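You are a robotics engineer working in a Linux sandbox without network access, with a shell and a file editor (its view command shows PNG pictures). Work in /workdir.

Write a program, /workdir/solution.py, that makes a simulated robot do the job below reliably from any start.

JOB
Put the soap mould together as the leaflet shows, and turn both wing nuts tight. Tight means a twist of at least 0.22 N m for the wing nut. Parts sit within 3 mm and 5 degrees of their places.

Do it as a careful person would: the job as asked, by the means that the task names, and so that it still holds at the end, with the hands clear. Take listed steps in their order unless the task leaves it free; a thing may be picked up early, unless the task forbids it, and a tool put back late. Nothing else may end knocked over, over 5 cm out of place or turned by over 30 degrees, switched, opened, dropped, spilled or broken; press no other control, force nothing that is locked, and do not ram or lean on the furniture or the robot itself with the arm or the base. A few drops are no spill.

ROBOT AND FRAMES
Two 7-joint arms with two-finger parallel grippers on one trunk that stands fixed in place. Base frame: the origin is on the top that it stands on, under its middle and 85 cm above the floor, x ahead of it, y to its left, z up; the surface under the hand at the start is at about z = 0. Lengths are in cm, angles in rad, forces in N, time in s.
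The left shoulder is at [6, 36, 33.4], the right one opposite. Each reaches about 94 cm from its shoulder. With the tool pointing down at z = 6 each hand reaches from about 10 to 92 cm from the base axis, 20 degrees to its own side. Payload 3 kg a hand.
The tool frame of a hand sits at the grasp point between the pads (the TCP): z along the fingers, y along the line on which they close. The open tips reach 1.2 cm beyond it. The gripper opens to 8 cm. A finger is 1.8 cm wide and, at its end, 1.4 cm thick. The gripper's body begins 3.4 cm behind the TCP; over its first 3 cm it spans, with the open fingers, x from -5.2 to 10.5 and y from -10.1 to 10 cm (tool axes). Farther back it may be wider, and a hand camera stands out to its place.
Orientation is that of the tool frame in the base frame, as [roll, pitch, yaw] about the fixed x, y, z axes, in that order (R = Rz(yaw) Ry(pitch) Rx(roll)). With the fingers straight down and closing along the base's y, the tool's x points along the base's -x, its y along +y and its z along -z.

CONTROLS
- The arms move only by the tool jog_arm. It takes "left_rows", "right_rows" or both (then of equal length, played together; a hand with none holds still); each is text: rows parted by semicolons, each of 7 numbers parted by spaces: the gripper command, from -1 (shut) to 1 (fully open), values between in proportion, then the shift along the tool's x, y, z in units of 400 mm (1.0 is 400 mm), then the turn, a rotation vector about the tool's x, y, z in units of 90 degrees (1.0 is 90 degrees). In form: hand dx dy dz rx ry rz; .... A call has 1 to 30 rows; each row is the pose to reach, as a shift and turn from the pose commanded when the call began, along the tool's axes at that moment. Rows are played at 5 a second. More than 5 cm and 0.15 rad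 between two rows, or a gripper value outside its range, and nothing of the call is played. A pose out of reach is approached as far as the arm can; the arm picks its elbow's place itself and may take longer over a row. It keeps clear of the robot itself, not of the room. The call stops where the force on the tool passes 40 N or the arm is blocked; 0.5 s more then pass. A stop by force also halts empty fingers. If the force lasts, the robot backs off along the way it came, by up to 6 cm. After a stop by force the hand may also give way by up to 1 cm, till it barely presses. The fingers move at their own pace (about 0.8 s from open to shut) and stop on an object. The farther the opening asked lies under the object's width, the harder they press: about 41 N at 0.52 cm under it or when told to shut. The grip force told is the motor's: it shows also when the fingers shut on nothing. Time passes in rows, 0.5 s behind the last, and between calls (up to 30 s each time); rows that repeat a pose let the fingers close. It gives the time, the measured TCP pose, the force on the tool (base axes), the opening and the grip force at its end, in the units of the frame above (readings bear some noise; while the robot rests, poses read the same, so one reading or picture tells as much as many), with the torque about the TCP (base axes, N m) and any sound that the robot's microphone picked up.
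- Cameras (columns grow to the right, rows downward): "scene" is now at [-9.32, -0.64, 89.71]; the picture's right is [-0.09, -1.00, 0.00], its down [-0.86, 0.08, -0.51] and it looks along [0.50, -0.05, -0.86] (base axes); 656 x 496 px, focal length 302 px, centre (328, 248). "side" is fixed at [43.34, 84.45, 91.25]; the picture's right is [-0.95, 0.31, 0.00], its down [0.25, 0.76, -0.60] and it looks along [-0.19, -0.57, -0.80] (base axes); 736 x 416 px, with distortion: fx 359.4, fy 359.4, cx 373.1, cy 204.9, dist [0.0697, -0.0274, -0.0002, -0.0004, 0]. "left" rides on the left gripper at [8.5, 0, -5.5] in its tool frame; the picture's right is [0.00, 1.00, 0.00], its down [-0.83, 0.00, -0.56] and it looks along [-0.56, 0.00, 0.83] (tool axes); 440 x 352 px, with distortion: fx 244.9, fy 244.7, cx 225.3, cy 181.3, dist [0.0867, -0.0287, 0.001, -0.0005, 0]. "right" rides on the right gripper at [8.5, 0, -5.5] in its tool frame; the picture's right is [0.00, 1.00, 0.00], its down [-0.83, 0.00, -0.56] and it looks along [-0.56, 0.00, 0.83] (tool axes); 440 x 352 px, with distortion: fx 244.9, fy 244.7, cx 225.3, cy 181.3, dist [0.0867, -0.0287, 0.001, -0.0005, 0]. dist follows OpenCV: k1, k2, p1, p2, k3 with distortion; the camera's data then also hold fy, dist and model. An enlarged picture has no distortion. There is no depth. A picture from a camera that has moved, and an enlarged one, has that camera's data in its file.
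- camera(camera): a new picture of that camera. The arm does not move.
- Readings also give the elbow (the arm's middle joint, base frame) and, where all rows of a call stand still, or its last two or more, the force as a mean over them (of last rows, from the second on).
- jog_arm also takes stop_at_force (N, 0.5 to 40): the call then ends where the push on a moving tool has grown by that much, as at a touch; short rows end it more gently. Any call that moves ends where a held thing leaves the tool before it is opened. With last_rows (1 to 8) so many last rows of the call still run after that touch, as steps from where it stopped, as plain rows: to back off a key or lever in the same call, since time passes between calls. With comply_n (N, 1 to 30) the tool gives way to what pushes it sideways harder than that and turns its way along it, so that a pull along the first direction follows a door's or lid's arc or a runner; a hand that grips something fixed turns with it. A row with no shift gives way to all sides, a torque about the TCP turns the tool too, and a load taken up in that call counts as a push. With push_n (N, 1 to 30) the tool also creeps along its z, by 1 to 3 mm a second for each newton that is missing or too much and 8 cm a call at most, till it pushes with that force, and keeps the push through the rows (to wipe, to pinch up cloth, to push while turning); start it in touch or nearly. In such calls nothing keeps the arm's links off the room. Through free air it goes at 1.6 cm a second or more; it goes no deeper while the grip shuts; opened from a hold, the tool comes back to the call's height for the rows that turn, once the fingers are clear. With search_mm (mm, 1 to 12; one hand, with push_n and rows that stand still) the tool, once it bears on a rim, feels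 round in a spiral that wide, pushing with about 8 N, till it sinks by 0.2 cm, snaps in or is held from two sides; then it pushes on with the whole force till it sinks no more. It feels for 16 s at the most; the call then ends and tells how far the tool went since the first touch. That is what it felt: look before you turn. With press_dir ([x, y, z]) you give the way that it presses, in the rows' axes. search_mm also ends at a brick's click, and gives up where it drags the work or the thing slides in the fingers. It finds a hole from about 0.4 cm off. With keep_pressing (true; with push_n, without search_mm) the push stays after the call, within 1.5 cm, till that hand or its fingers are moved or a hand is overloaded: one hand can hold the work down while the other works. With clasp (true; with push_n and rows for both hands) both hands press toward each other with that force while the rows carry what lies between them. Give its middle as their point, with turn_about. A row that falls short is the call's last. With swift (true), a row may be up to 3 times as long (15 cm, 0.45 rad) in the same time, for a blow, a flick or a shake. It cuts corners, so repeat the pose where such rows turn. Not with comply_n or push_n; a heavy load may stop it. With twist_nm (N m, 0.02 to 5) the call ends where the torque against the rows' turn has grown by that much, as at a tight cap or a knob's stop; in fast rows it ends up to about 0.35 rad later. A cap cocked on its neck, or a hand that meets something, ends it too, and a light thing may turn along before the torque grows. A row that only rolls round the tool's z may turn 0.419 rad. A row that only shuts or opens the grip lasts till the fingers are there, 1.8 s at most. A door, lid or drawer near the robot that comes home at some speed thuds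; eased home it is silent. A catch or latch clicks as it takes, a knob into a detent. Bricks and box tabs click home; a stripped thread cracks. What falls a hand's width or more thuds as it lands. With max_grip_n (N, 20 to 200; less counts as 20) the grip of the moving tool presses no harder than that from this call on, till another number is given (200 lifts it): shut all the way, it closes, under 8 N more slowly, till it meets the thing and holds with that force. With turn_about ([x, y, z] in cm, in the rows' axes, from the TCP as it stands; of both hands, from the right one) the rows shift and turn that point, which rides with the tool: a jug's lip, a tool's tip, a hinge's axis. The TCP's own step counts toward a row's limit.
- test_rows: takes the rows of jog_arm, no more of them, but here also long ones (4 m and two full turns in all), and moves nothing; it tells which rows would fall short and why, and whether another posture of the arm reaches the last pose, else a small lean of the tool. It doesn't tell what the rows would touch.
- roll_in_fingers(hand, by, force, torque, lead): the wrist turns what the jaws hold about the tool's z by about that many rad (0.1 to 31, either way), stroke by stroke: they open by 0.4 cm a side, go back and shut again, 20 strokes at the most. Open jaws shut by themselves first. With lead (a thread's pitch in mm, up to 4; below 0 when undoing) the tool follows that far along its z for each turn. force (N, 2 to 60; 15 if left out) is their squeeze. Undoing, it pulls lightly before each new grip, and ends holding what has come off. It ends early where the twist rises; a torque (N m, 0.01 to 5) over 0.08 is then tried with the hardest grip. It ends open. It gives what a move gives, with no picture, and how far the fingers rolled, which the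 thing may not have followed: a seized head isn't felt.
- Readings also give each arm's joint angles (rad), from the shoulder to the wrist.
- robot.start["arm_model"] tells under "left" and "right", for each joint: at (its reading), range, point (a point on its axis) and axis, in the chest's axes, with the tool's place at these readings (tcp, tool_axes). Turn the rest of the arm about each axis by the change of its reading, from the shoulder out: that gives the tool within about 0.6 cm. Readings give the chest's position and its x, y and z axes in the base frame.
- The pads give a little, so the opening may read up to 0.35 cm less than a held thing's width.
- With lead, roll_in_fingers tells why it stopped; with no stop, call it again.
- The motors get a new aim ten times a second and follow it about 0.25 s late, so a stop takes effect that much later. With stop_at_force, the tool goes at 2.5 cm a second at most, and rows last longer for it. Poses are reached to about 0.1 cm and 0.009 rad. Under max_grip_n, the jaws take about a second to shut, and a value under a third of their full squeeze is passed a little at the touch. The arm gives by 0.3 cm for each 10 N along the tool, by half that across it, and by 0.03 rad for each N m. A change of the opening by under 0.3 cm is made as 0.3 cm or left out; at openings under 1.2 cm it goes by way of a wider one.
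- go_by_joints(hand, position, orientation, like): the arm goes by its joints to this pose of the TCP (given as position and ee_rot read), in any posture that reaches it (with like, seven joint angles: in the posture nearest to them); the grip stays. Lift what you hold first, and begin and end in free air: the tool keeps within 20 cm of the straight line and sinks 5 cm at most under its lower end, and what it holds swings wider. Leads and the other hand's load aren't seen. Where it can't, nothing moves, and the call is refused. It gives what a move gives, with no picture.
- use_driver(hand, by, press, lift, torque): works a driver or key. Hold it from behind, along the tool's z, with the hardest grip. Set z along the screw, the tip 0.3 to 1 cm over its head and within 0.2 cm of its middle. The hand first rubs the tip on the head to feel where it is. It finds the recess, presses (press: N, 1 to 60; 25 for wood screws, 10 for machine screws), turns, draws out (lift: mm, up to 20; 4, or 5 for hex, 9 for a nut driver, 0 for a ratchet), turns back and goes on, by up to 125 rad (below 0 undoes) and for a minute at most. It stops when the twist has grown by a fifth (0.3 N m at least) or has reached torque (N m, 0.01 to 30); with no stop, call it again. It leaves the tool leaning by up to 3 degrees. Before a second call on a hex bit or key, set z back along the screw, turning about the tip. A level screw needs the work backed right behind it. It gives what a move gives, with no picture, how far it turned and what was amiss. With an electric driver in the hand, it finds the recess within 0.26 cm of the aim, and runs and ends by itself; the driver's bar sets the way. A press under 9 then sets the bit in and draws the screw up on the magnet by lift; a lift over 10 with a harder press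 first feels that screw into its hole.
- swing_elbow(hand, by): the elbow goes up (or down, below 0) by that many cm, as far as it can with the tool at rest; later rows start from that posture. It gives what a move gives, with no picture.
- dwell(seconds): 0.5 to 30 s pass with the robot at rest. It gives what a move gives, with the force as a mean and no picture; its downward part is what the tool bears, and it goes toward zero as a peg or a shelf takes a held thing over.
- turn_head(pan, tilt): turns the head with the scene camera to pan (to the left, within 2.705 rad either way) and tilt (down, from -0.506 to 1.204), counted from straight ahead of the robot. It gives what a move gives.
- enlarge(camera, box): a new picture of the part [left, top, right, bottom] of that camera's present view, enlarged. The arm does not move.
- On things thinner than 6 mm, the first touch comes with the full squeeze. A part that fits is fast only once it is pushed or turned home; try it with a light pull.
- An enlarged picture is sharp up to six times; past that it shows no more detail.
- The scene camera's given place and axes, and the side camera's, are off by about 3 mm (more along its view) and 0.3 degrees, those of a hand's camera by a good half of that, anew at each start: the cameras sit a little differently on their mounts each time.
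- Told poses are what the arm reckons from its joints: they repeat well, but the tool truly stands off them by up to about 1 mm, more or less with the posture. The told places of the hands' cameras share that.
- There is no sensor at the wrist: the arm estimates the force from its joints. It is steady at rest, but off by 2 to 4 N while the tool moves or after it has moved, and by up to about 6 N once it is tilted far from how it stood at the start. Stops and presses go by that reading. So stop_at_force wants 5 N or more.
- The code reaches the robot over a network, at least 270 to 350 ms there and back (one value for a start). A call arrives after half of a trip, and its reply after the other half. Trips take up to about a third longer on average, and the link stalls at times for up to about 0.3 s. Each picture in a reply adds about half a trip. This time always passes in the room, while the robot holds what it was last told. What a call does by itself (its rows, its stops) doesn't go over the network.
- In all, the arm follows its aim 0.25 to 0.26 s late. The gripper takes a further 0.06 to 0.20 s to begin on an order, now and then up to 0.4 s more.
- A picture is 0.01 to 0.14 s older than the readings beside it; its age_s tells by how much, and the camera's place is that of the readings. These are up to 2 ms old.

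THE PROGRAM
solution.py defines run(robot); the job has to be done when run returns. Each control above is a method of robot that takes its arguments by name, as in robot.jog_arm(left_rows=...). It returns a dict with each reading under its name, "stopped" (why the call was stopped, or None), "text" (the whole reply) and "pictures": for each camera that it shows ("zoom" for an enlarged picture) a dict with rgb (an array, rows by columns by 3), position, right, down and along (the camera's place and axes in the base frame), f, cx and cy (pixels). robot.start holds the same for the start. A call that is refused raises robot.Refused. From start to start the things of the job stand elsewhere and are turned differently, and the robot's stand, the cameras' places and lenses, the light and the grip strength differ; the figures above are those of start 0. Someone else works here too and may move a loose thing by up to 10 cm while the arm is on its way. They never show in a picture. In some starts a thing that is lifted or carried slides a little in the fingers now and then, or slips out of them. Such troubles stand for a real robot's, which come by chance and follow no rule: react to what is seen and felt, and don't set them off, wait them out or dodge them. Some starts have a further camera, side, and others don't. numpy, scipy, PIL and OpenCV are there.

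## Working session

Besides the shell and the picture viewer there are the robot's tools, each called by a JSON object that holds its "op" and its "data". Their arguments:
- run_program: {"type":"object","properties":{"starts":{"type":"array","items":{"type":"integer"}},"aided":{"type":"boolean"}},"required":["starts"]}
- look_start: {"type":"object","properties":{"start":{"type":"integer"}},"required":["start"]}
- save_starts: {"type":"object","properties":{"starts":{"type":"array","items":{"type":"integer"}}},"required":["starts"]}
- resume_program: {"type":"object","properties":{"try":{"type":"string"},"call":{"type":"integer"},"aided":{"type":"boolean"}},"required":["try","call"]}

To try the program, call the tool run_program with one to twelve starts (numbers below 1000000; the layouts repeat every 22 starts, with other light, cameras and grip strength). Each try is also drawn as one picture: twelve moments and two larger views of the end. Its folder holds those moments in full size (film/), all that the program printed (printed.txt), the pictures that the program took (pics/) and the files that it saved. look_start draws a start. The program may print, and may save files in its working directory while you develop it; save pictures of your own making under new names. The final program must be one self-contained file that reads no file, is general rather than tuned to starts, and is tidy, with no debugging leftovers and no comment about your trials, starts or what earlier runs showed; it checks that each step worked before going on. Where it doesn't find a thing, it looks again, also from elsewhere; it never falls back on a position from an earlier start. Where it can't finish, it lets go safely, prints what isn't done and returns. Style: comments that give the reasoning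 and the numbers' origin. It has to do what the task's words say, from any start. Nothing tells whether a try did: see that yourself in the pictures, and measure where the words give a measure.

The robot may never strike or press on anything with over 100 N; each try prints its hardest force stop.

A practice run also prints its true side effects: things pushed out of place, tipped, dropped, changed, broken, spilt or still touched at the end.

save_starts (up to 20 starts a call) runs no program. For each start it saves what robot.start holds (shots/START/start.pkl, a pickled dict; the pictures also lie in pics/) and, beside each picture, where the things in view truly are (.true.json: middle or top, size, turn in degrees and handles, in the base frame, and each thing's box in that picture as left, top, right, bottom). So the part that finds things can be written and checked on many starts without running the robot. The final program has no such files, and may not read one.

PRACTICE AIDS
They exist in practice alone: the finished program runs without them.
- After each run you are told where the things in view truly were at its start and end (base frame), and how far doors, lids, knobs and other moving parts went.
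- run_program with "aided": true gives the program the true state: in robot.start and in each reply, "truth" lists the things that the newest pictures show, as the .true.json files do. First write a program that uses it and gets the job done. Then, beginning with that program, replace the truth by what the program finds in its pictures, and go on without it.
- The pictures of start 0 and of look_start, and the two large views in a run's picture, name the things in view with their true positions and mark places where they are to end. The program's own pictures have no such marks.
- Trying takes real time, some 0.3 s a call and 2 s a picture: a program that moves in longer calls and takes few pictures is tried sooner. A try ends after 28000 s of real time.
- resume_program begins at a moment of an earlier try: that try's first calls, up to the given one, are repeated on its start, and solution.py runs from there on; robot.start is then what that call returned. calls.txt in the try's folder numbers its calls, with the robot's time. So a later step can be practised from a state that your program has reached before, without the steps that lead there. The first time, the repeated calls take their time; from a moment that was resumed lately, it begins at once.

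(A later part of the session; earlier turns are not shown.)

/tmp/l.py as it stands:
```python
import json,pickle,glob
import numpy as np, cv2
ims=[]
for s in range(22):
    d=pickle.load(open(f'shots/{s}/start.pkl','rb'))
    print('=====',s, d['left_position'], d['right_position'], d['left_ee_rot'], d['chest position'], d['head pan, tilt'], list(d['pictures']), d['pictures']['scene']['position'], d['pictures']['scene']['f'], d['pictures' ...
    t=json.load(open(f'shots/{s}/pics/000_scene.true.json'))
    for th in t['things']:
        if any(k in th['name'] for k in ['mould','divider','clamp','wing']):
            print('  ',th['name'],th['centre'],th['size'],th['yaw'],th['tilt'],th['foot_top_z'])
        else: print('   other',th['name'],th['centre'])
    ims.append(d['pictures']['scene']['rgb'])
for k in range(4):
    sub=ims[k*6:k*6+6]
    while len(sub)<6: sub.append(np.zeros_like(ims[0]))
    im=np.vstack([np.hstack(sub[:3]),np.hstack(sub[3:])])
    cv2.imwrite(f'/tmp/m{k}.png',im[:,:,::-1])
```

```bash
cd /workdir; sed -i "s/d\['head pan, tilt'\]/d.get('head pan, tilt')/" /tmp/l.py; python3 /tmp/l.py | grep -v other
```

```text
===== 0 [56.23, 20.45, 32.16] [52.84, -23.07, 26.19] [3.141, 0.0, 3.14] [0.01, -0.01, 33.39] [-0.094, 1.04] ['scene', 'right', 'left', 'side'] [-9.32 -0.64 89.71] 301.9 244.9 244.9
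   mould side [28.3, 28.8, 3.7] [21.0, 1.2, 5.0] 0.0 0 [1.2, 6.2]
   mould side [28.3, 21.0, 3.7] [21.0, 1.2, 5.0] 0.0 0 [1.2, 6.2]
   long divider [28.3, 24.9, 3.7] [16.3, 0.4, 5.0] 0.0 0 [1.2, 6.2]
   mould end [30.3, -13.7, 3.4] [15.0, 1.2, 4.4] 0.0 0 [1.2, 5.6]
   mould end [30.3, -17.0, 3.4] [15.0, 1.2, 4.4] 0.0 0 [1.2, 5.6]
   cross divider [30.3, -19.9, 3.4] [15.0, 0.4, 4.4] 0.0 0 [1.2, 5.6]
   cross divider [30.3, -22.6, 3.4] [15.0, 0.4, 4.4] 0.0 0 [1.2, 5.6]
   cross divider [30.3, -25.3, 3.4] [15.0, 0.4, 4.4] 0.0 0 [1.2, 5.6]
   clamp block [18.1, 13.1, 3.6] [4.9, 2.6, 5.4] -90.0 0 [0.9, 6.3]
   clamp block [18.1, 5.1, 3.6] [4.9, 2.6, 5.4] -90.0 0 [0.9, 6.3]
   wing nut [15.4, -6.0, 1.7] [4.2, 1.6, 2.1] 129.0 90 [0.9, 2.5]
   wing nut [17.0, -14.3, 1.7] [4.2, 1.6, 2.1] -103.0 90 [0.9, 2.5]
===== 1 [55.75, 4.94, 25.47] [38.79, -36.66, 31.86] [-3.141, 0.0, 3.141] [0.0, 0.01, 33.4] None ['scene', 'right', 'left', 'side'] [  6.45 -78.2   53.27] 609.4 244.9 244.9
   mould side [33.3, 23.8, 3.7] [21.0, 1.2, 5.0] 0.0 0 [1.2, 6.2]
   mould side [33.3, 16.0, 3.7] [21.0, 1.2, 5.0] 0.0 0 [1.2, 6.2]
   long divider [33.3, 19.9, 3.7] [16.3, 0.4, 5.0] 0.0 0 [1.2, 6.2]
   mould end [25.0, -30.9, 3.1] [15.0, 1.2, 4.4] -88.0 0 [0.9, 5.3]
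   mould end [35.3, -22.0, 3.4] [15.0, 1.2, 4.4] 0.0 0 [1.2, 5.6]
   cross divider [35.3, -24.9, 3.4] [15.0, 0.4, 4.4] 0.0 0 [1.2, 5.6]
   cross divider [35.3, -27.6, 3.4] [15.0, 0.4, 4.4] 0.0 0 [1.2, 5.6]
   cross divider [35.3, -30.3, 3.4] [15.0, 0.4, 4.4] 0.0 0 [1.2, 5.6]
   clamp block [23.1, 8.2, 3.6] [4.9, 2.6, 5.4] -90.0 0 [0.9, 6.3]
   clamp block [23.6, -9.2, 3.6] [4.9, 2.6, 5.4] -35.0 0 [0.9, 6.3]
   wing nut [42.8, -17.9, 1.7] [4.2, 1.6, 2.1] -23.0 90 [0.9, 2.5]
   wing nut [24.8, -16.6, 1.7] [4.2, 1.6, 2.1] 2.0 90 [0.9, 2.5]
===== 2 [51.62, 22.55, 26.25] [46.69, -21.32, 30.52] [-3.141, 0.0, -3.142] [0.01, -0.01, 33.4] None ['scene', 'right', 'left', 'side'] [  8.45  -1.11 112.32] 681.4 244.9 244.9
   mould side [33.3, 33.8, 3.7] [21.0, 1.2, 5.0] 0.0 0 [1.2, 6.2]
   mould side [33.3, 26.0, 3.7] [21.0, 1.2, 5.0] 0.0 0 [1.2, 6.2]
   long divider [33.3, 29.9, 3.7] [16.3, 0.4, 5.0] 0.0 0 [1.2, 6.2]
   mould end [35.3, -8.7, 3.4] [15.0, 1.2, 4.4] 0.0 0 [1.2, 5.6]
   mould end [35.3, -12.0, 3.4] [15.0, 1.2, 4.4] 0.0 0 [1.2, 5.6]
   cross divider [35.3, -14.9, 3.4] [15.0, 0.4, 4.4] 0.0 0 [1.2, 5.6]
   cross divider [35.3, -17.6, 3.4] [15.0, 0.4, 4.4] 0.0 0 [1.2, 5.6]
   cross divider [35.3, -20.3, 3.4] [15.0, 0.4, 4.4] 0.0 0 [1.2, 5.6]
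   clamp block [23.1, 18.1, 3.6] [4.9, 2.6, 5.4] -90.0 0 [0.9, 6.3]
   clamp block [23.8, -21.3, 3.6] [4.9, 2.6, 5.4] 39.0 0 [0.9, 6.3]
   wing nut [24.7, -3.9, 1.7] [4.2, 1.6, 2.1] -162.0 90 [0.9, 2.5]
   wing nut [20.8, -14.3, 1.7] [4.2, 1.6, 2.1] -50.0 90 [0.9, 2.5]
===== 3 [50.89, 13.21, 30.56] [51.06, -29.87, 29.08] [3.141, 0.0, -3.142] [0.02, -0.01, 33.41] None ['scene', 'right', 'left', 'side'] [ 11.32 -78.51  41.45] 644.2 244.9 244.9
   mould side [33.3, 28.8, 3.7] [21.0, 1.2, 5.0] 0.0 0 [1.2, 6.2]
   mould side [33.3, 21.0, 3.7] [21.0, 1.2, 5.0] 0.0 0 [1.2, 6.2]
   long divider [33.3, 24.9, 3.7] [16.3, 0.4, 5.0] 0.0 0 [1.2, 6.2]
   mould end [35.3, -13.7, 3.4] [15.0, 1.2, 4.4] 0.0 0 [1.2, 5.6]
   mould end [35.3, -17.0, 3.4] [15.0, 1.2, 4.4] 0.0 0 [1.2, 5.6]
   cross divider [35.3, -19.9, 3.4] [15.0, 0.4, 4.4] 0.0 0 [1.2, 5.6]
   cross divider [35.3, -22.6, 3.4] [15.0, 0.4, 4.4] 0.0 0 [1.2, 5.6]
   cross divider [35.3, -25.3, 3.4] [15.0, 0.4, 4.4] 0.0 0 [1.2, 5.6]
   clamp block [16.0, -10.0, 2.5] [4.9, 2.6, 5.4] 177.0 90 [0.0, 4.9]
   clamp block [24.6, -4.7, 3.6] [4.9, 2.6, 5.4] -75.0 0 [0.9, 6.3]
   wing nut [22.6, -25.7, 1.7] [4.2, 1.6, 2.1] -27.0 90 [0.9, 2.5]
   wing nut [21.5, -14.7, 1.7] [4.2, 1.6, 2.1] 22.0 90 [0.9, 2.5]
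===== 4 [55.65, 6.35, 33.2] [52.16, -30.62, 27.03] [3.141, 0.0, 3.142] [0.0, 0.01, 33.4] None ['scene', 'right', 'left', 'side'] [ 20.26  -1.75 119.08] 441.7 244.9 244.9
   mould side [28.3, 28.8, 3.7] [21.0, 1.2, 5.0] 0.0 0 [1.2, 6.2]
   mould side [28.3, 21.0, 3.7] [21.0, 1.2, 5.0] 0.0 0 [1.2, 6.2]
   long divider [28.3, 24.9, 3.7] [16.3, 0.4, 5.0] 0.0 0 [1.2, 6.2]
   mould end [30.3, -13.7, 3.4] [15.0, 1.2, 4.4] 0.0 0 [1.2, 5.6]
   mould end [30.3, -17.0, 3.4] [15.0, 1.2, 4.4] 0.0 0 [1.2, 5.6]
   cross divider [30.3, -19.9, 3.4] [15.0, 0.4, 4.4] 0.0 0 [1.2, 5.6]
   cross divider [30.3, -22.6, 3.4] [15.0, 0.4, 4.4] 0.0 0 [1.2, 5.6]
   cross divider [30.3, -25.3, 3.4] [15.0, 0.4, 4.4] 0.0 0 [1.2, 5.6]
   clamp block [18.1, 13.2, 3.6] [4.9, 2.6, 5.4] -90.0 0 [0.9, 6.3]
   clamp block [18.4, -24.6, 3.6] [4.9, 2.6, 5.4] -92.0 0 [0.9, 6.3]
   wing nut [16.2, -15.3, 1.7] [4.2, 1.6, 2.1] 177.0 90 [0.9, 2.5]
   wing nut [17.6, -7.1, 1.7] [4.2, 1.6, 2.1] -102.0 90 [0.9, 2.5]
===== 5 [64.91, 21.89, 25.28] [55.25, -32.28, 25.66] [3.142, 0.0, -3.141] [-0.01, -0.01, 33.41] None ['scene', 'right', 'left', 'side'] [ 24.92 -10.22 113.73] 442.5 244.9 244.9
   mould side [33.3, 23.8, 3.7] [21.0, 1.2, 5.0] 0.0 0 [1.2, 6.2]
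   mould side [33.3, 16.0, 3.7] [21.0, 1.2, 5.0] 0.0 0 [1.2, 6.2]
   long divider [33.3, 19.9, 3.7] [16.3, 0.4, 5.0] 0.0 0 [1.2, 6.2]
   mould end [35.3, -18.7, 3.4] [15.0, 1.2, 4.4] 0.0 0 [1.2, 5.6]
   mould end [35.3, -22.0, 3.4] [15.0, 1.2, 4.4] 0.0 0 [1.2, 5.6]
   cross divider [35.3, -24.9, 3.4] [15.0, 0.4, 4.4] 0.0 0 [1.2, 5.6]
   cross divider [35.3, -27.6, 3.4] [15.0, 0.4, 4.4] 0.0 0 [1.2, 5.6]
   cross divider [35.3, -30.3, 3.4] [15.0, 0.4, 4.4] 0.0 0 [1.2, 5.6]
   clamp block [23.1, 8.2, 3.6] [4.9, 2.6, 5.4] -90.0 0 [0.9, 6.3]
   clamp block [23.1, 0.2, 3.6] [4.9, 2.6, 5.4] -90.0 0 [0.9, 6.3]
   wing nut [19.0, -25.4, 0.8] [4.2, 1.6, 2.1] 171.0 89 [-0.6, 2.2]
   wing nut [23.9, -10.0, 1.7] [4.2, 1.6, 2.1] -8.0 90 [0.9, 2.5]
===== 6 [51.69, 26.71, 33.37] [50.77, -24.36, 35.76] [-3.14, -0.002, -3.138] [-0.01, 0.02, 33.39] None ['scene', 'right', 'left', 'side'] [ 11.87 -72.67  53.  ] 681.2 244.9 244.9
   mould side [33.3, 33.8, 3.7] [21.0, 1.2, 5.0] 0.0 0 [1.2, 6.2]
   mould side [33.3, 26.0, 3.7] [21.0, 1.2, 5.0] 0.0 0 [1.2, 6.2]
   long divider [33.3, 29.9, 3.7] [16.3, 0.4, 5.0] 0.0 0 [1.2, 6.2]
   mould end [35.3, -8.7, 3.4] [15.0, 1.2, 4.4] 0.0 0 [1.2, 5.6]
   mould end [35.3, -12.0, 3.4] [15.0, 1.2, 4.4] 0.0 0 [1.2, 5.6]
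   cross divider [35.3, -14.9, 3.4] [15.0, 0.4, 4.4] 0.0 0 [1.2, 5.6]
   cross divider [35.3, -17.6, 3.4] [15.0, 0.4, 4.4] 0.0 0 [1.2, 5.6]
   cross divider [35.3, -20.3, 3.4] [15.0, 0.4, 4.4] 0.0 0 [1.2, 5.6]
   clamp block [23.1, 18.2, 3.6] [4.9, 2.6, 5.4] -90.0 0 [0.9, 6.3]
   clamp block [16.2, -14.3, 1.3] [4.9, 2.6, 5.4] 53.0 90 [0.0, 2.6]
   wing nut [18.9, -10.4, 0.8] [4.2, 1.6, 2.1] 20.0 89 [-0.6, 2.2]
   wing nut [24.9, 0.6, 1.7] [4.2, 1.6, 2.1] -166.0 90 [0.9, 2.5]
===== 7 [54.82, 3.87, 30.02] [48.05, -47.03, 29.9] [-3.141, -0.002, 3.141] [0.01, -0.01, 33.41] None ['scene', 'right', 'left', 'side'] [ 32.17 109.7   45.35] 681.4 244.9 244.9
   mould side [33.3, 23.8, 3.7] [21.0, 1.2, 5.0] 0.0 0 [1.2, 6.2]
   mould side [33.3, 16.0, 3.7] [21.0, 1.2, 5.0] 0.0 0 [1.2, 6.2]
   long divider [33.3, 19.9, 3.7] [16.3, 0.4, 5.0] 0.0 0 [1.2, 6.2]
   mould end [35.3, -18.7, 3.4] [15.0, 1.2, 4.4] 0.0 0 [1.2, 5.6]
   mould end [24.5, -29.7, 3.1] [15.0, 1.2, 4.4] 94.0 0 [0.9, 5.3]
   cross divider [35.3, -24.9, 3.4] [15.0, 0.4, 4.4] 0.0 0 [1.2, 5.6]
   cross divider [35.3, -27.6, 3.4] [15.0, 0.4, 4.4] 0.0 0 [1.2, 5.6]
   cross divider [35.3, -30.3, 3.4] [15.0, 0.4, 4.4] 0.0 0 [1.2, 5.6]
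   clamp block [23.1, 8.2, 3.6] [4.9, 2.6, 5.4] -90.0 0 [0.9, 6.3]
   clamp block [16.5, -24.8, 1.3] [4.9, 2.6, 5.4] 100.0 90 [0.0, 2.6]
   wing nut [23.1, -8.0, 2.0] [4.2, 1.6, 2.1] -90.0 0 [0.9, 3.0]
   wing nut [24.2, -17.2, 1.7] [4.2, 1.6, 2.1] -136.0 90 [0.9, 2.5]
===== 8 [60.0, 25.02, 28.6] [59.92, -19.83, 33.1] [-3.142, 0.0, -3.141] [-0.02, 0.0, 33.39] None ['scene', 'right', 'left', 'side'] [ 17.96 -69.12  56.51] 566.9 244.9 244.9
   mould side [33.3, 28.8, 3.7] [21.0, 1.2, 5.0] 0.0 0 [1.2, 6.2]
   mould side [33.3, 21.0, 3.7] [21.0, 1.2, 5.0] 0.0 0 [1.2, 6.2]
   long divider [33.3, 24.9, 3.7] [16.3, 0.4, 5.0] 0.0 0 [1.2, 6.2]
   mould end [35.3, -13.7, 3.4] [15.0, 1.2, 4.4] 0.0 0 [1.2, 5.6]
   mould end [35.3, -17.0, 3.4] [15.0, 1.2, 4.4] 0.0 0 [1.2, 5.6]
   cross divider [35.3, -19.9, 3.4] [15.0, 0.4, 4.4] 0.0 0 [1.2, 5.6]
   cross divider [35.3, -22.6, 3.4] [15.0, 0.4, 4.4] 0.0 0 [1.2, 5.6]
   cross divider [35.3, -25.3, 3.4] [15.0, 0.4, 4.4] 0.0 0 [1.2, 5.6]
   clamp block [20.7, -16.9, 3.6] [4.9, 2.6, 5.4] 175.0 0 [0.9, 6.3]
   clamp block [23.1, 5.2, 3.6] [4.9, 2.6, 5.4] -90.0 0 [0.9, 6.3]
   wing nut [23.1, -3.0, 2.0] [4.2, 1.6, 2.1] -90.0 0 [0.9, 3.0]
   wing nut [22.0, -25.0, 1.7] [4.2, 1.6, 2.1] 78.0 90 [0.9, 2.5]
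===== 9 [63.05, 16.83, 26.19] [48.67, -30.7, 32.62] [3.142, -0.002, 3.141] [0.01, 0.01, 33.4] None ['scene', 'right', 'left', 'side'] [ 16.09 -75.96  46.09] 582.8 244.9 244.9
   mould side [33.3, 23.8, 3.7] [21.0, 1.2, 5.0] 0.0 0 [1.2, 6.2]
   mould side [33.3, 16.0, 3.7] [21.0, 1.2, 5.0] 0.0 0 [1.2, 6.2]
   long divider [33.3, 19.9, 3.7] [16.3, 0.4, 5.0] 0.0 0 [1.2, 6.2]
   mould end [29.6, -18.6, 3.3] [15.0, 1.2, 4.4] 179.0 2 [0.9, 5.8]
   mould end [35.3, -22.0, 3.4] [15.0, 1.2, 4.4] 0.0 0 [1.2, 5.6]
   cross divider [35.3, -24.9, 3.4] [15.0, 0.4, 4.4] 0.0 0 [1.2, 5.6]
   cross divider [35.3, -27.6, 3.4] [15.0, 0.4, 4.4] 0.0 0 [1.2, 5.6]
   cross divider [35.3, -30.3, 3.4] [15.0, 0.4, 4.4] 0.0 0 [1.2, 5.6]
   clamp block [23.1, 8.2, 3.6] [4.9, 2.6, 5.4] -90.0 0 [0.9, 6.3]
   clamp block [23.1, 0.2, 3.6] [4.9, 2.6, 5.4] -90.0 0 [0.9, 6.3]
   wing nut [19.3, -14.3, 1.0] [4.2, 1.6, 2.1] 84.0 80 [0.0, 2.0]
   wing nut [21.5, -29.5, 1.7] [4.2, 1.6, 2.1] -59.0 90 [0.9, 2.5]
===== 10 [56.44, 5.63, 28.75] [51.22, -46.08, 25.74] [-3.142, 0.0, -3.141] [-0.0, 0.01, 33.4] None ['scene', 'right', 'left', 'side'] [ 18.53 -88.71  59.8 ] 681.4 244.9 244.9
   mould side [33.3, 23.8, 3.7] [21.0, 1.2, 5.0] 0.0 0 [1.2, 6.2]
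   mould side [33.3, 16.0, 3.7] [21.0, 1.2, 5.0] 0.0 0 [1.2, 6.2]
   long divider [33.3, 19.9, 3.7] [16.3, 0.4, 5.0] 0.0 0 [1.2, 6.2]
   mould end [35.3, -18.7, 3.4] [15.0, 1.2, 4.4] 0.0 0 [1.2, 5.6]
   mould end [35.3, -22.0, 3.4] [15.0, 1.2, 4.4] 0.0 0 [1.2, 5.6]
   cross divider [35.3, -24.9, 3.4] [15.0, 0.4, 4.4] 0.0 0 [1.2, 5.6]
   cross divider [35.3, -27.6, 3.4] [15.0, 0.4, 4.4] 0.0 0 [1.2, 5.6]
   cross divider [35.3, -30.3, 3.4] [15.0, 0.4, 4.4] 0.0 0 [1.2, 5.6]
   clamp block [23.1, 8.2, 3.6] [4.9, 2.6, 5.4] -90.0 0 [0.9, 6.3]
   clamp block [19.8, -24.4, 3.6] [4.9, 2.6, 5.4] 43.0 0 [0.9, 6.3]
   wing nut [23.1, -8.0, 2.0] [4.2, 1.6, 2.1] -90.0 0 [0.9, 3.0]
   wing nut [20.4, -15.2, 1.7] [4.2, 1.6, 2.1] 28.0 90 [0.3, 3.0]
===== 11 [63.51, 24.46, 33.07] [50.69, -18.49, 34.58] [3.141, 0.0, -3.14] [0.01, -0.02, 33.42] None ['scene', 'right', 'left', 'side'] [ 29.52 -67.6   53.38] 591.5 244.9 244.9
   mould side [33.3, 28.8, 3.7] [21.0, 1.2, 5.0] 0.0 0 [1.2, 6.2]
   mould side [33.3, 21.0, 3.7] [21.0, 1.2, 5.0] 0.0 0 [1.2, 6.2]
   long divider [33.3, 24.9, 3.7] [16.3, 0.4, 5.0] 0.0 0 [1.2, 6.2]
   mould end [35.3, -13.7, 3.4] [15.0, 1.2, 4.4] 0.0 0 [1.2, 5.6]
   mould end [35.3, -17.0, 3.4] [15.0, 1.2, 4.4] 0.0 0 [1.2, 5.6]
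   cross divider [35.3, -19.9, 3.4] [15.0, 0.4, 4.4] 0.0 0 [1.2, 5.6]
   cross divider [35.3, -22.6, 3.4] [15.0, 0.4, 4.4] 0.0 0 [1.2, 5.6]
   cross divider [35.3, -25.3, 3.4] [15.0, 0.4, 4.4] 0.0 0 [1.2, 5.6]
   clamp block [23.1, 13.2, 3.6] [4.9, 2.6, 5.4] -90.0 0 [0.9, 6.3]
   clamp block [23.1, 5.2, 3.6] [4.9, 2.6, 5.4] -90.0 0 [0.9, 6.3]
   wing nut [23.5, -11.1, 1.7] [4.2, 1.6, 2.1] -111.0 90 [0.9, 2.5]
   wing nut [21.9, -17.2, 1.7] [4.2, 1.6, 2.1] 77.0 90 [0.9, 2.5]
===== 12 [56.51, 13.03, 26.59] [48.95, -42.17, 26.72] [3.141, 0.0, 3.141] [0.0, -0.01, 33.41] None ['scene', 'right', 'left', 'side'] [ 52.36 -16.24 115.09] 551.2 244.9 244.9
   mould side [28.3, 23.8, 3.7] [21.0, 1.2, 5.0] 0.0 0 [1.2, 6.2]
   mould side [28.3, 16.0, 3.7] [21.0, 1.2, 5.0] 0.0 0 [1.2, 6.2]
   long divider [28.3, 19.9, 3.7] [16.3, 0.4, 5.0] 0.0 0 [1.2, 6.2]
   mould end [19.5, -24.5, 3.1] [15.0, 1.2, 4.4] 87.0 0 [0.9, 5.3]
   mould end [30.3, -22.0, 3.4] [15.0, 1.2, 4.4] 0.0 0 [1.2, 5.6]
   cross divider [30.3, -24.9, 3.4] [15.0, 0.4, 4.4] 0.0 0 [1.2, 5.6]
   cross divider [30.3, -27.6, 3.4] [15.0, 0.4, 4.4] 0.0 0 [1.2, 5.6]
   cross divider [30.3, -30.3, 3.4] [15.0, 0.4, 4.4] 0.0 0 [1.2, 5.6]
   clamp block [18.1, 8.2, 3.6] [4.9, 2.6, 5.4] -90.0 0 [0.9, 6.3]
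   clamp block [18.1, 0.2, 3.6] [4.9, 2.6, 5.4] -90.0 0 [0.9, 6.3]
   wing nut [20.9, -12.6, 1.7] [4.2, 1.6, 2.1] -71.0 90 [0.9, 2.5]
   wing nut [15.2, -13.4, 1.7] [4.2, 1.6, 2.1] 158.0 90 [0.9, 2.5]
===== 13 [62.18, 10.95, 25.73] [57.3, -36.01, 25.69] [3.142, -0.002, 3.142] [-0.01, 0.01, 33.4] None ['scene', 'right', 'left', 'side'] [ 23.68 106.68  44.75] 681.4 244.9 244.9
   mould side [33.3, 18.8, 3.7] [21.0, 1.2, 5.0] 0.0 0 [1.2, 6.2]
   mould side [33.3, 11.0, 3.7] [21.0, 1.2, 5.0] 0.0 0 [1.2, 6.2]
   long divider [33.3, 14.9, 3.7] [16.3, 0.4, 5.0] 0.0 0 [1.2, 6.2]
   mould end [35.3, -23.7, 3.4] [15.0, 1.2, 4.4] 0.0 0 [1.2, 5.6]
   mould end [18.8, -26.8, 3.0] [15.0, 1.2, 4.4] -6.0 6 [0.0, 6.0]
   cross divider [35.3, -29.9, 3.4] [15.0, 0.4, 4.4] 0.0 0 [1.2, 5.6]
   cross divider [35.3, -32.6, 3.4] [15.0, 0.4, 4.4] 0.0 0 [1.2, 5.6]
   cross divider [35.3, -35.3, 3.4] [15.0, 0.4, 4.4] 0.0 0 [1.2, 5.6]
   clamp block [23.1, 3.2, 3.6] [4.9, 2.6, 5.4] -90.0 0 [0.9, 6.3]
   clamp block [23.1, -4.8, 3.6] [4.9, 2.6, 5.4] -90.0 0 [0.9, 6.3]
   wing nut [22.1, -19.9, 1.7] [4.2, 1.6, 2.1] -158.0 90 [0.9, 2.5]
   wing nut [25.0, -33.7, 1.7] [4.2, 1.6, 2.1] 96.0 90 [0.9, 2.5]
===== 14 [54.36, 13.39, 28.05] [53.64, -32.3, 31.31] [-3.141, 0.0, -3.141] [0.01, 0.0, 33.41] None ['scene', 'right', 'left', 'side'] [ 18.16 -81.16  48.99] 667.5 244.9 244.9
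   mould side [33.3, 23.8, 3.7] [21.0, 1.2, 5.0] 0.0 0 [1.2, 6.2]
   mould side [33.3, 16.0, 3.7] [21.0, 1.2, 5.0] 0.0 0 [1.2, 6.2]
   long divider [33.3, 19.9, 3.7] [16.3, 0.4, 5.0] 0.0 0 [1.2, 6.2]
   mould end [35.3, -18.7, 3.4] [15.0, 1.2, 4.4] 0.0 0 [1.2, 5.6]
   mould end [35.3, -22.0, 3.4] [15.0, 1.2, 4.4] 0.0 0 [1.2, 5.6]
   cross divider [35.3, -24.9, 3.4] [15.0, 0.4, 4.4] 0.0 0 [1.2, 5.6]
   cross divider [35.3, -27.6, 3.4] [15.0, 0.4, 4.4] 0.0 0 [1.2, 5.6]
   cross divider [35.3, -30.3, 3.4] [15.0, 0.4, 4.4] 0.0 0 [1.2, 5.6]
   clamp block [23.1, 8.2, 3.6] [4.9, 2.6, 5.4] -90.0 0 [0.9, 6.3]
   clamp block [23.1, 0.2, 3.6] [4.9, 2.6, 5.4] -90.0 0 [0.9, 6.3]
   wing nut [18.7, -18.7, 0.8] [4.2, 1.6, 2.1] -68.0 125 [-0.5, 2.0]
   wing nut [24.1, -22.8, 1.7] [4.2, 1.6, 2.1] -124.0 90 [0.9, 2.5]
===== 15 [67.74, 17.39, 30.39] [44.45, -19.56, 24.94] [-3.141, 0.002, 3.142] [0.01, 0.01, 33.39] [0.028, 1.047] ['scene', 'right', 'left', 'side'] [-9.34  0.19 89.66] 256.6 244.9 244.9
   mould side [28.3, 28.8, 3.7] [21.0, 1.2, 5.0] 0.0 0 [1.2, 6.2]
   mould side [28.3, 21.0, 3.7] [21.0, 1.2, 5.0] 0.0 0 [1.2, 6.2]
   long divider [28.3, 24.9, 3.7] [16.3, 0.4, 5.0] 0.0 0 [1.2, 6.2]
   mould end [30.3, -13.7, 3.4] [15.0, 1.2, 4.4] 0.0 0 [1.2, 5.6]
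   mould end [30.3, -17.0, 3.4] [15.0, 1.2, 4.4] 0.0 0 [1.2, 5.6]
   cross divider [30.3, -19.9, 3.4] [15.0, 0.4, 4.4] 0.0 0 [1.2, 5.6]
   cross divider [30.3, -22.6, 3.4] [15.0, 0.4, 4.4] 0.0 0 [1.2, 5.6]
   cross divider [30.3, -25.3, 3.4] [15.0, 0.4, 4.4] 0.0 0 [1.2, 5.6]
   clamp block [18.1, 13.1, 3.6] [4.9, 2.6, 5.4] -90.0 0 [0.9, 6.3]
   clamp block [20.4, -8.9, 3.6] [4.9, 2.6, 5.4] 82.0 0 [0.9, 6.3]
   wing nut [18.3, -24.1, 1.7] [4.2, 1.6, 2.1] 43.0 90 [0.9, 2.5]
   wing nut [14.3, -19.0, 0.8] [4.2, 1.6, 2.1] 52.0 87 [-0.7, 2.3]
===== 16 [59.78, 29.97, 26.87] [43.82, -20.88, 33.85] [-3.142, 0.0, 3.141] [-0.01, -0.0, 33.41] None ['scene', 'right', 'left', 'side'] [ 14.7   -7.52 110.37] 449.3 244.9 244.9
   mould side [28.3, 28.8, 3.7] [21.0, 1.2, 5.0] 0.0 0 [1.2, 6.2]
   mould side [28.3, 21.0, 3.7] [21.0, 1.2, 5.0] 0.0 0 [1.2, 6.2]
   long divider [28.3, 24.9, 3.7] [16.3, 0.4, 5.0] 0.0 0 [1.2, 6.2]
   mould end [30.3, -13.7, 3.4] [15.0, 1.2, 4.4] 0.0 0 [1.2, 5.6]
   mould end [30.3, -17.0, 3.4] [15.0, 1.2, 4.4] 0.0 0 [1.2, 5.6]
   cross divider [30.3, -19.9, 3.4] [15.0, 0.4, 4.4] 0.0 0 [1.2, 5.6]
   cross divider [30.3, -22.6, 3.4] [15.0, 0.4, 4.4] 0.0 0 [1.2, 5.6]
   cross divider [30.3, -25.3, 3.4] [15.0, 0.4, 4.4] 0.0 0 [1.2, 5.6]
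   clamp block [18.1, 13.2, 3.6] [4.9, 2.6, 5.4] -90.0 0 [0.9, 6.3]
   clamp block [18.1, 5.2, 3.6] [4.9, 2.6, 5.4] -90.0 0 [0.9, 6.3]
   wing nut [14.5, -7.6, 1.0] [4.2, 1.6, 2.1] 82.0 79 [-0.1, 2.0]
   wing nut [18.9, -27.0, 1.7] [4.2, 1.6, 2.1] -15.0 90 [0.9, 2.5]
===== 17 [62.66, 22.32, 28.8] [47.13, -34.05, 32.15] [-3.141, 0.002, 3.14] [-0.0, 0.01, 33.39] None ['scene', 'right', 'left', 'side'] [ 17.27 -79.41  43.1 ] 651.3 244.9 244.9
   mould side [33.3, 23.8, 3.7] [21.0, 1.2, 5.0] 0.0 0 [1.2, 6.2]
   mould side [33.3, 16.0, 3.7] [21.0, 1.2, 5.0] 0.0 0 [1.2, 6.2]
   long divider [33.3, 19.9, 3.7] [16.3, 0.4, 5.0] 0.0 0 [1.2, 6.2]
   mould end [35.3, -18.7, 3.4] [15.0, 1.2, 4.4] 0.0 0 [1.2, 5.6]
   mould end [35.3, -22.0, 3.4] [15.0, 1.2, 4.4] 0.0 0 [1.2, 5.6]
   cross divider [35.3, -24.9, 3.4] [15.0, 0.4, 4.4] 0.0 0 [1.2, 5.6]
   cross divider [35.3, -27.6, 3.4] [15.0, 0.4, 4.4] 0.0 0 [1.2, 5.6]
   cross divider [35.3, -30.3, 3.4] [15.0, 0.4, 4.4] 0.0 0 [1.2, 5.6]
   clamp block [23.1, 8.1, 3.6] [4.9, 2.6, 5.4] -90.0 0 [0.9, 6.3]
   clamp block [23.1, 0.1, 3.6] [4.9, 2.6, 5.4] -90.0 0 [0.9, 6.3]
   wing nut [19.1, -7.7, 0.8] [4.2, 1.6, 2.1] 5.0 88 [-0.6, 2.3]
   wing nut [19.2, -21.5, 1.0] [4.2, 1.6, 2.1] -93.0 152 [-0.3, 2.3]
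===== 18 [61.72, 21.25, 31.59] [52.54, -32.74, 30.34] [3.141, 0.0, -3.141] [0.02, 0.0, 33.41] None ['scene', 'right', 'left', 'side'] [ 25.25 -76.7   54.84] 616.5 244.9 244.9
   mould side [33.3, 28.8, 3.7] [21.0, 1.2, 5.0] 0.0 0 [1.2, 6.2]
   mould side [33.3, 21.0, 3.7] [21.0, 1.2, 5.0] 0.0 0 [1.2, 6.2]
   long divider [33.3, 24.9, 3.7] [16.3, 0.4, 5.0] 0.0 0 [1.2, 6.2]
   mould end [35.3, -13.7, 3.4] [15.0, 1.2, 4.4] 0.0 0 [1.2, 5.6]
   mould end [17.2, -19.5, 0.6] [15.0, 1.2, 4.4] -87.0 90 [0.0, 1.2]
   cross divider [35.3, -19.9, 3.4] [15.0, 0.4, 4.4] 0.0 0 [1.2, 5.6]
   cross divider [35.3, -22.6, 3.4] [15.0, 0.4, 4.4] 0.0 0 [1.2, 5.6]
   cross divider [35.3, -25.3, 3.4] [15.0, 0.4, 4.4] 0.0 0 [1.2, 5.6]
   clamp block [23.1, 13.2, 3.6] [4.9, 2.6, 5.4] -90.0 0 [0.9, 6.3]
   clamp block [24.8, -19.1, 3.6] [4.9, 2.6, 5.4] -101.0 0 [0.9, 6.3]
   wing nut [23.1, -3.0, 2.0] [4.2, 1.6, 2.1] -90.0 0 [0.9, 3.0]
   wing nut [23.1, -10.2, 2.0] [4.2, 1.6, 2.1] -90.0 0 [0.9, 3.0]
===== 19 [50.79, 18.3, 34.76] [45.06, -26.95, 25.2] [3.141, 0.0, 3.141] [-0.03, 0.01, 33.4] None ['scene', 'right', 'left', 'side'] [ 31.55 -74.21  53.79] 657.7 244.9 244.9
   mould side [33.3, 23.8, 3.7] [21.0, 1.2, 5.0] 0.0 0 [1.2, 6.2]
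   mould side [33.3, 16.0, 3.7] [21.0, 1.2, 5.0] 0.0 0 [1.2, 6.2]
   long divider [33.3, 19.9, 3.7] [16.3, 0.4, 5.0] 0.0 0 [1.2, 6.2]
   mould end [35.3, -18.7, 3.4] [15.0, 1.2, 4.4] 0.0 0 [1.2, 5.6]
   mould end [35.3, -22.0, 3.4] [15.0, 1.2, 4.4] 0.0 0 [1.2, 5.6]
   cross divider [35.3, -24.9, 3.4] [15.0, 0.4, 4.4] 0.0 0 [1.2, 5.6]
   cross divider [35.3, -27.6, 3.4] [15.0, 0.4, 4.4] 0.0 0 [1.2, 5.6]
   cross divider [35.3, -30.3, 3.4] [15.0, 0.4, 4.4] 0.0 0 [1.2, 5.6]
   clamp block [23.1, 8.1, 3.6] [4.9, 2.6, 5.4] -90.0 0 [0.9, 6.3]
   clamp block [23.1, 0.1, 3.6] [4.9, 2.6, 5.4] -90.0 0 [0.9, 6.3]
   wing nut [19.9, -26.4, 1.7] [4.2, 1.6, 2.1] -69.0 90 [0.9, 2.5]
   wing nut [20.9, -17.9, 1.7] [4.2, 1.6, 2.1] 158.0 90 [0.9, 2.5]
===== 20 [55.92, 37.27, 28.22] [54.8, -14.15, 32.26] [-3.142, 0.0, -3.141] [-0.01, 0.02, 33.42] [0.084, 1.178] ['scene', 'right', 'left', 'side'] [-10.27   0.48  88.84] 329.0 244.9 244.9
   mould side [28.3, 33.8, 3.7] [21.0, 1.2, 5.0] 0.0 0 [1.2, 6.2]
   mould side [28.3, 26.0, 3.7] [21.0, 1.2, 5.0] 0.0 0 [1.2, 6.2]
   long divider [28.3, 29.9, 3.7] [16.3, 0.4, 5.0] 0.0 0 [1.2, 6.2]
   mould end [30.3, -8.7, 3.4] [15.0, 1.2, 4.4] 0.0 0 [1.2, 5.6]
   mould end [19.5, -18.9, 3.1] [15.0, 1.2, 4.4] -83.0 0 [0.9, 5.3]
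   cross divider [30.3, -14.9, 3.4] [15.0, 0.4, 4.4] 0.0 0 [1.2, 5.6]
   cross divider [30.3, -17.6, 3.4] [15.0, 0.4, 4.4] 0.0 0 [1.2, 5.6]
   cross divider [30.3, -20.3, 3.4] [15.0, 0.4, 4.4] 0.0 0 [1.2, 5.6]
   clamp block [18.1, 18.1, 3.6] [4.9, 2.6, 5.4] -90.0 0 [0.9, 6.3]
   clamp block [18.1, 10.1, 3.6] [4.9, 2.6, 5.4] -90.0 0 [0.9, 6.3]
   wing nut [14.0, -16.4, 1.0] [4.2, 1.6, 2.1] -156.0 106 [-0.6, 2.6]
   wing nut [18.1, -5.2, 2.0] [4.2, 1.6, 2.1] -90.0 0 [0.9, 3.0]
===== 21 [56.82, 6.46, 34.64] [47.43, -47.58, 28.13] [-3.142, 0.0, 3.142] [0.0, 0.02, 33.39] [0.028, 1.171] ['scene', 'right', 'left', 'side'] [-10.19   0.16  88.89] 274.4 244.9 244.9
   mould side [28.3, 23.8, 3.7] [21.0, 1.2, 5.0] 0.0 0 [1.2, 6.2]
   mould side [28.3, 16.0, 3.7] [21.0, 1.2, 5.0] 0.0 0 [1.2, 6.2]
   long divider [28.3, 19.9, 3.7] [16.3, 0.4, 5.0] 0.0 0 [1.2, 6.2]
   mould end [30.3, -18.7, 3.4] [15.0, 1.2, 4.4] 0.0 0 [1.2, 5.6]
   mould end [30.3, -22.0, 3.4] [15.0, 1.2, 4.4] 0.0 0 [1.2, 5.6]
   cross divider [30.3, -24.9, 3.4] [15.0, 0.4, 4.4] 0.0 0 [1.2, 5.6]
   cross divider [30.3, -27.6, 3.4] [15.0, 0.4, 4.4] 0.0 0 [1.2, 5.6]
   cross divider [30.3, -30.3, 3.4] [15.0, 0.4, 4.4] 0.0 0 [1.2, 5.6]
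   clamp block [18.1, 8.2, 3.6] [4.9, 2.6, 5.4] -90.0 0 [0.9, 6.3]
   clamp block [16.0, -24.1, 3.6] [4.9, 2.6, 5.4] 142.0 0 [0.9, 6.3]
   wing nut [16.6, -9.1, 1.7] [4.2, 1.6, 2.1] -27.0 90 [0.9, 2.5]
   wing nut [18.9, -18.1, 1.7] [4.2, 1.6, 2.1] -168.0 90 [0.9, 2.5]
```

View /tmp/m0.png

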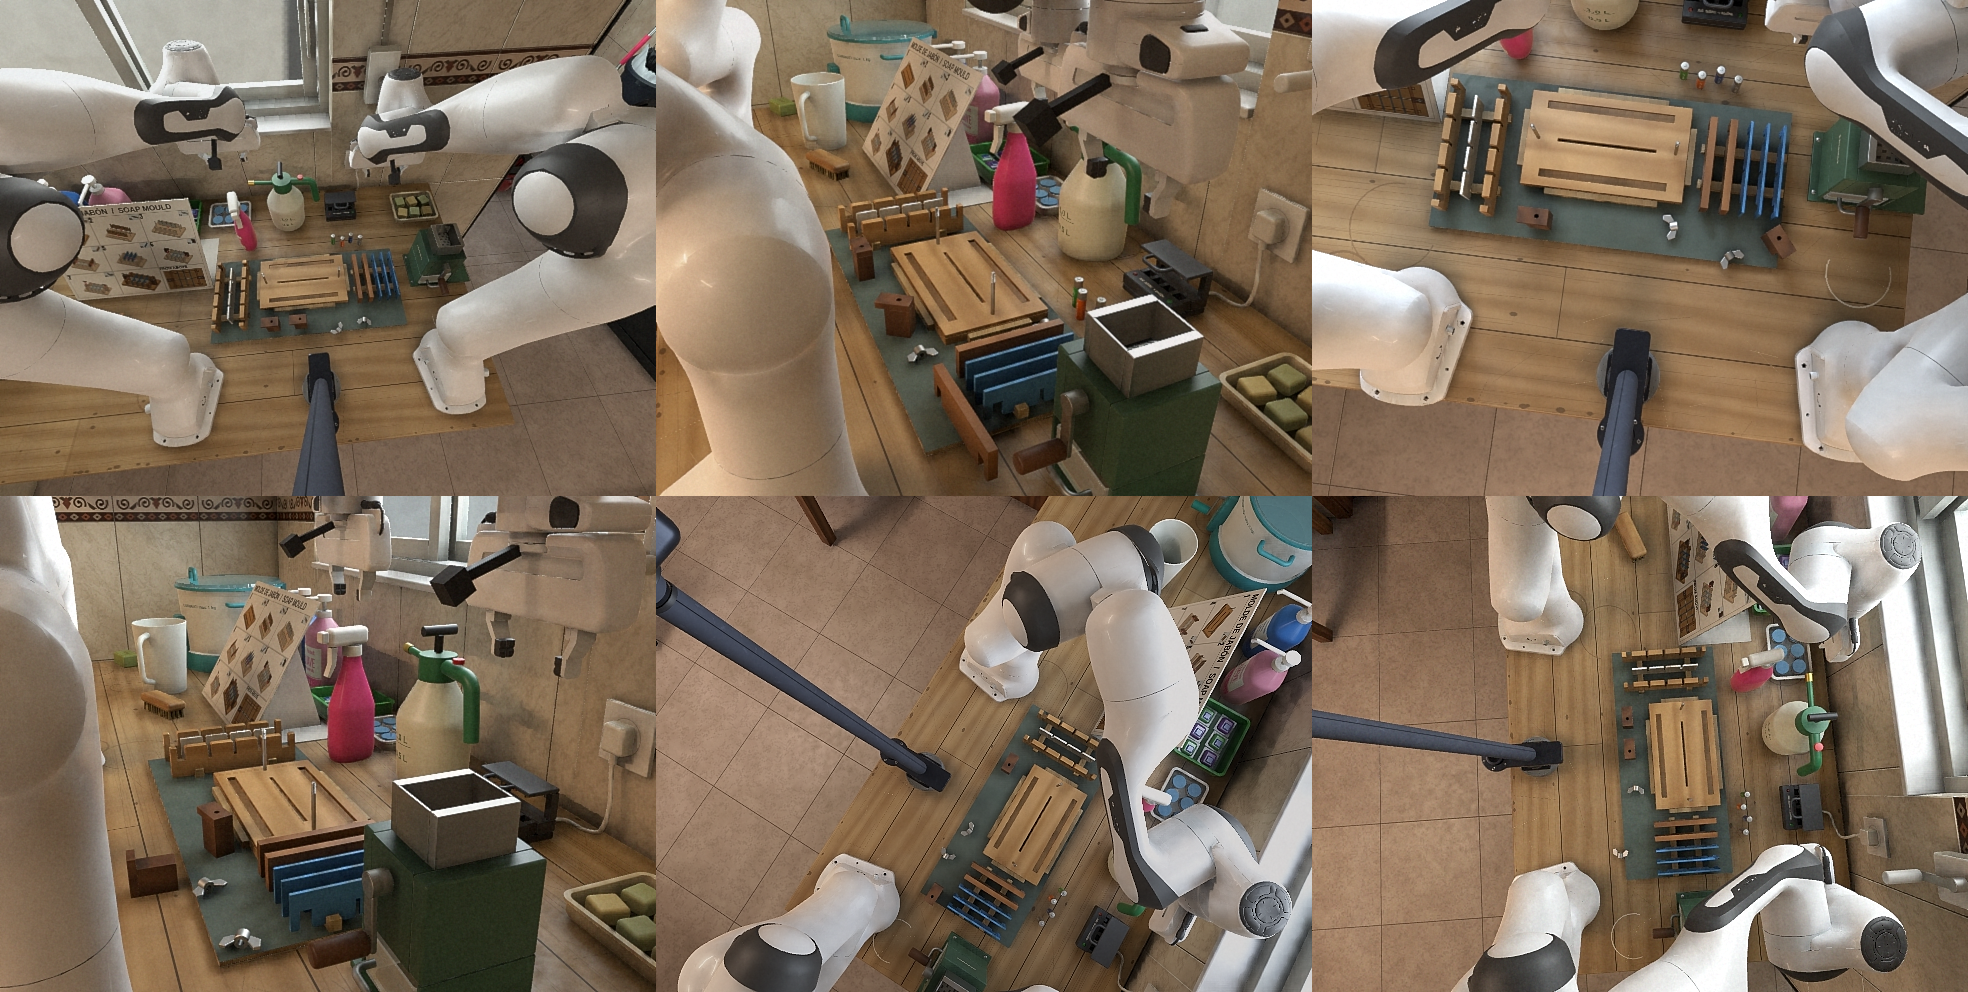

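View /tmp/m1.png

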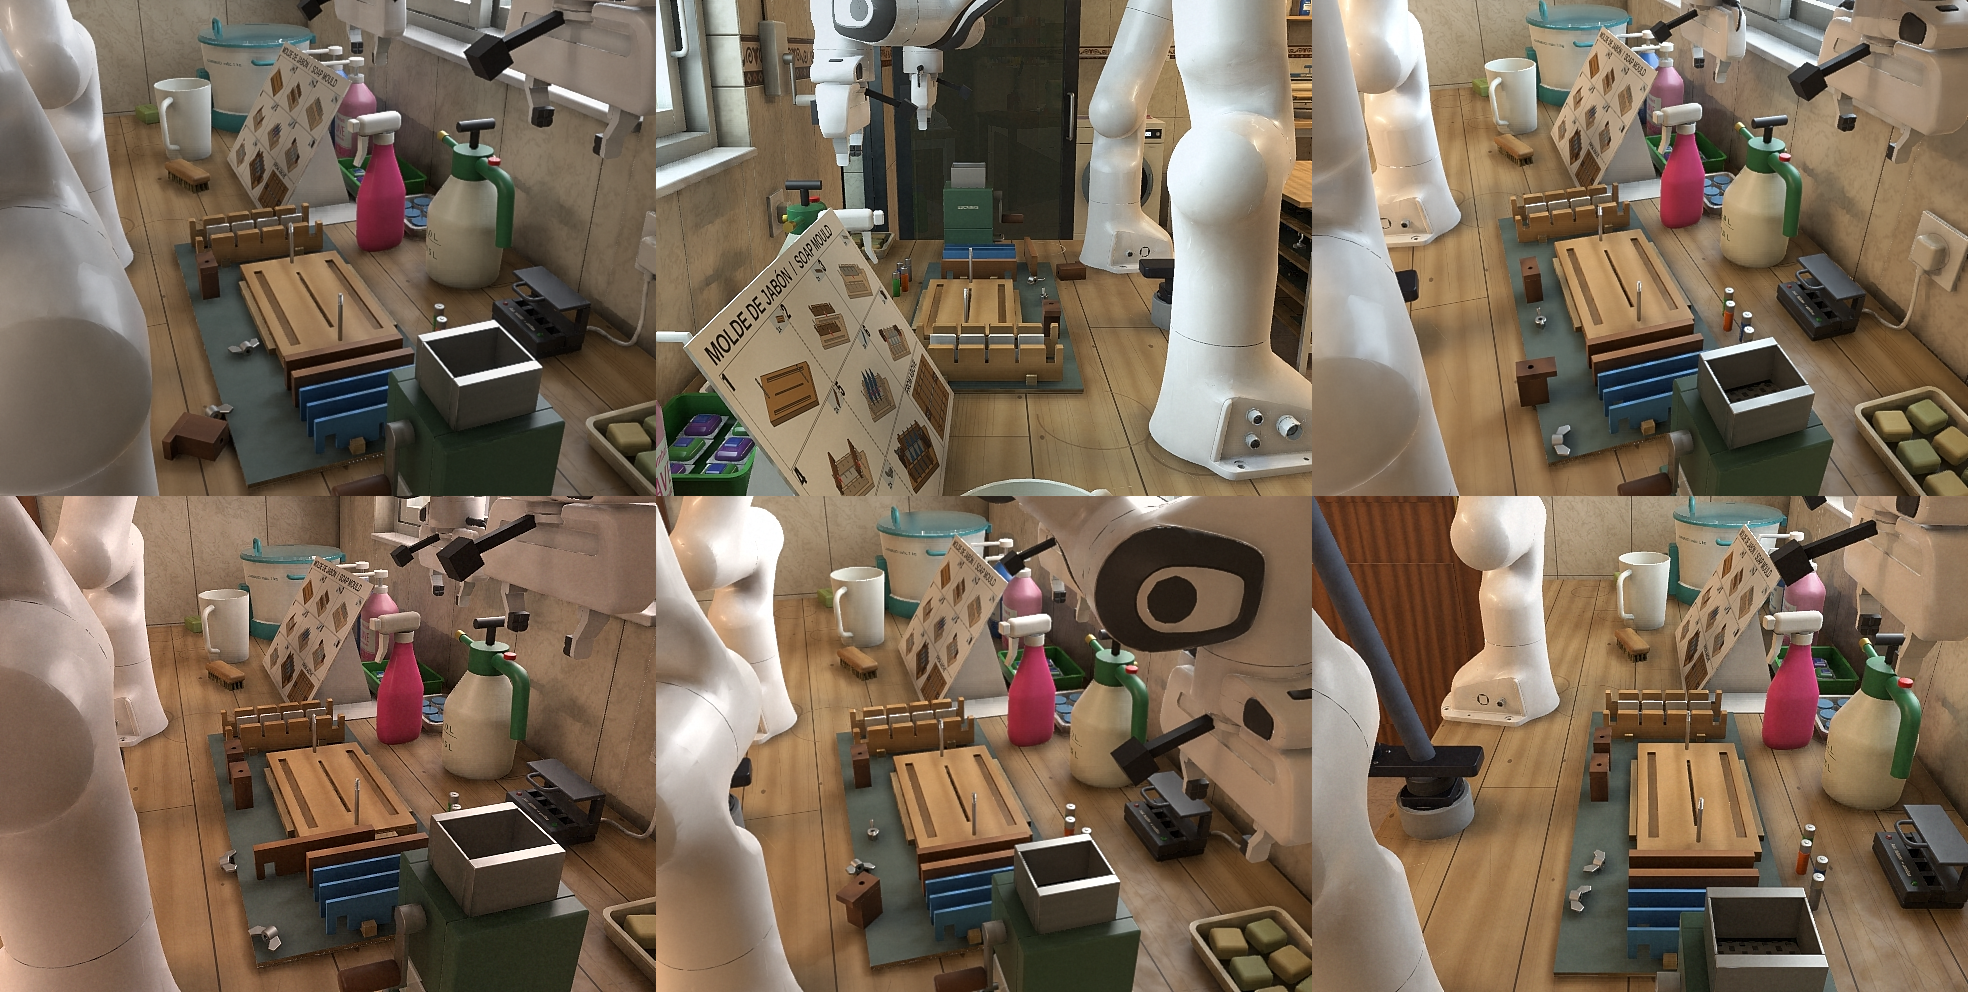

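```bash
cd /workdir
cat > solution.py <<'E'
import numpy as np, cv2, pickle
from scipy.spatial.transform import Rotation as Rot
def run(robot):
    st=robot.start
    print(st.get('truth'))
    r=robot.enlarge(camera='scene',box=[70,190,230,310])
    r=robot.enlarge(camera='scene',box=[200,240,310,345])
    r=robot.enlarge(camera='scene',box=[310,240,420,345])
    print(r['text'])
    print({k:v for k,v in r['pictures']['zoom'].items() if k!='rgb'}, r['pictures']['zoom']['rgb'].shape)
    # left hand looks at the leaflet
    def go(hand,p,rpy):
        r=robot.go_by_joints(hand=hand,position=list(p),orientation=list(rpy))
        print(r['text'])
        return r
    go('left',[30,48,32],[np.pi,0,np.pi])
    r=robot.camera(camera='left')
    print(r['text'])
    for box in ([110,88,330,264],[0,0,220,176],[220,0,440,176],[0,120,220,296],[220,120,440,296]):
        robot.enlarge(camera='left',box=box)
E
```

```text
(no output)
```

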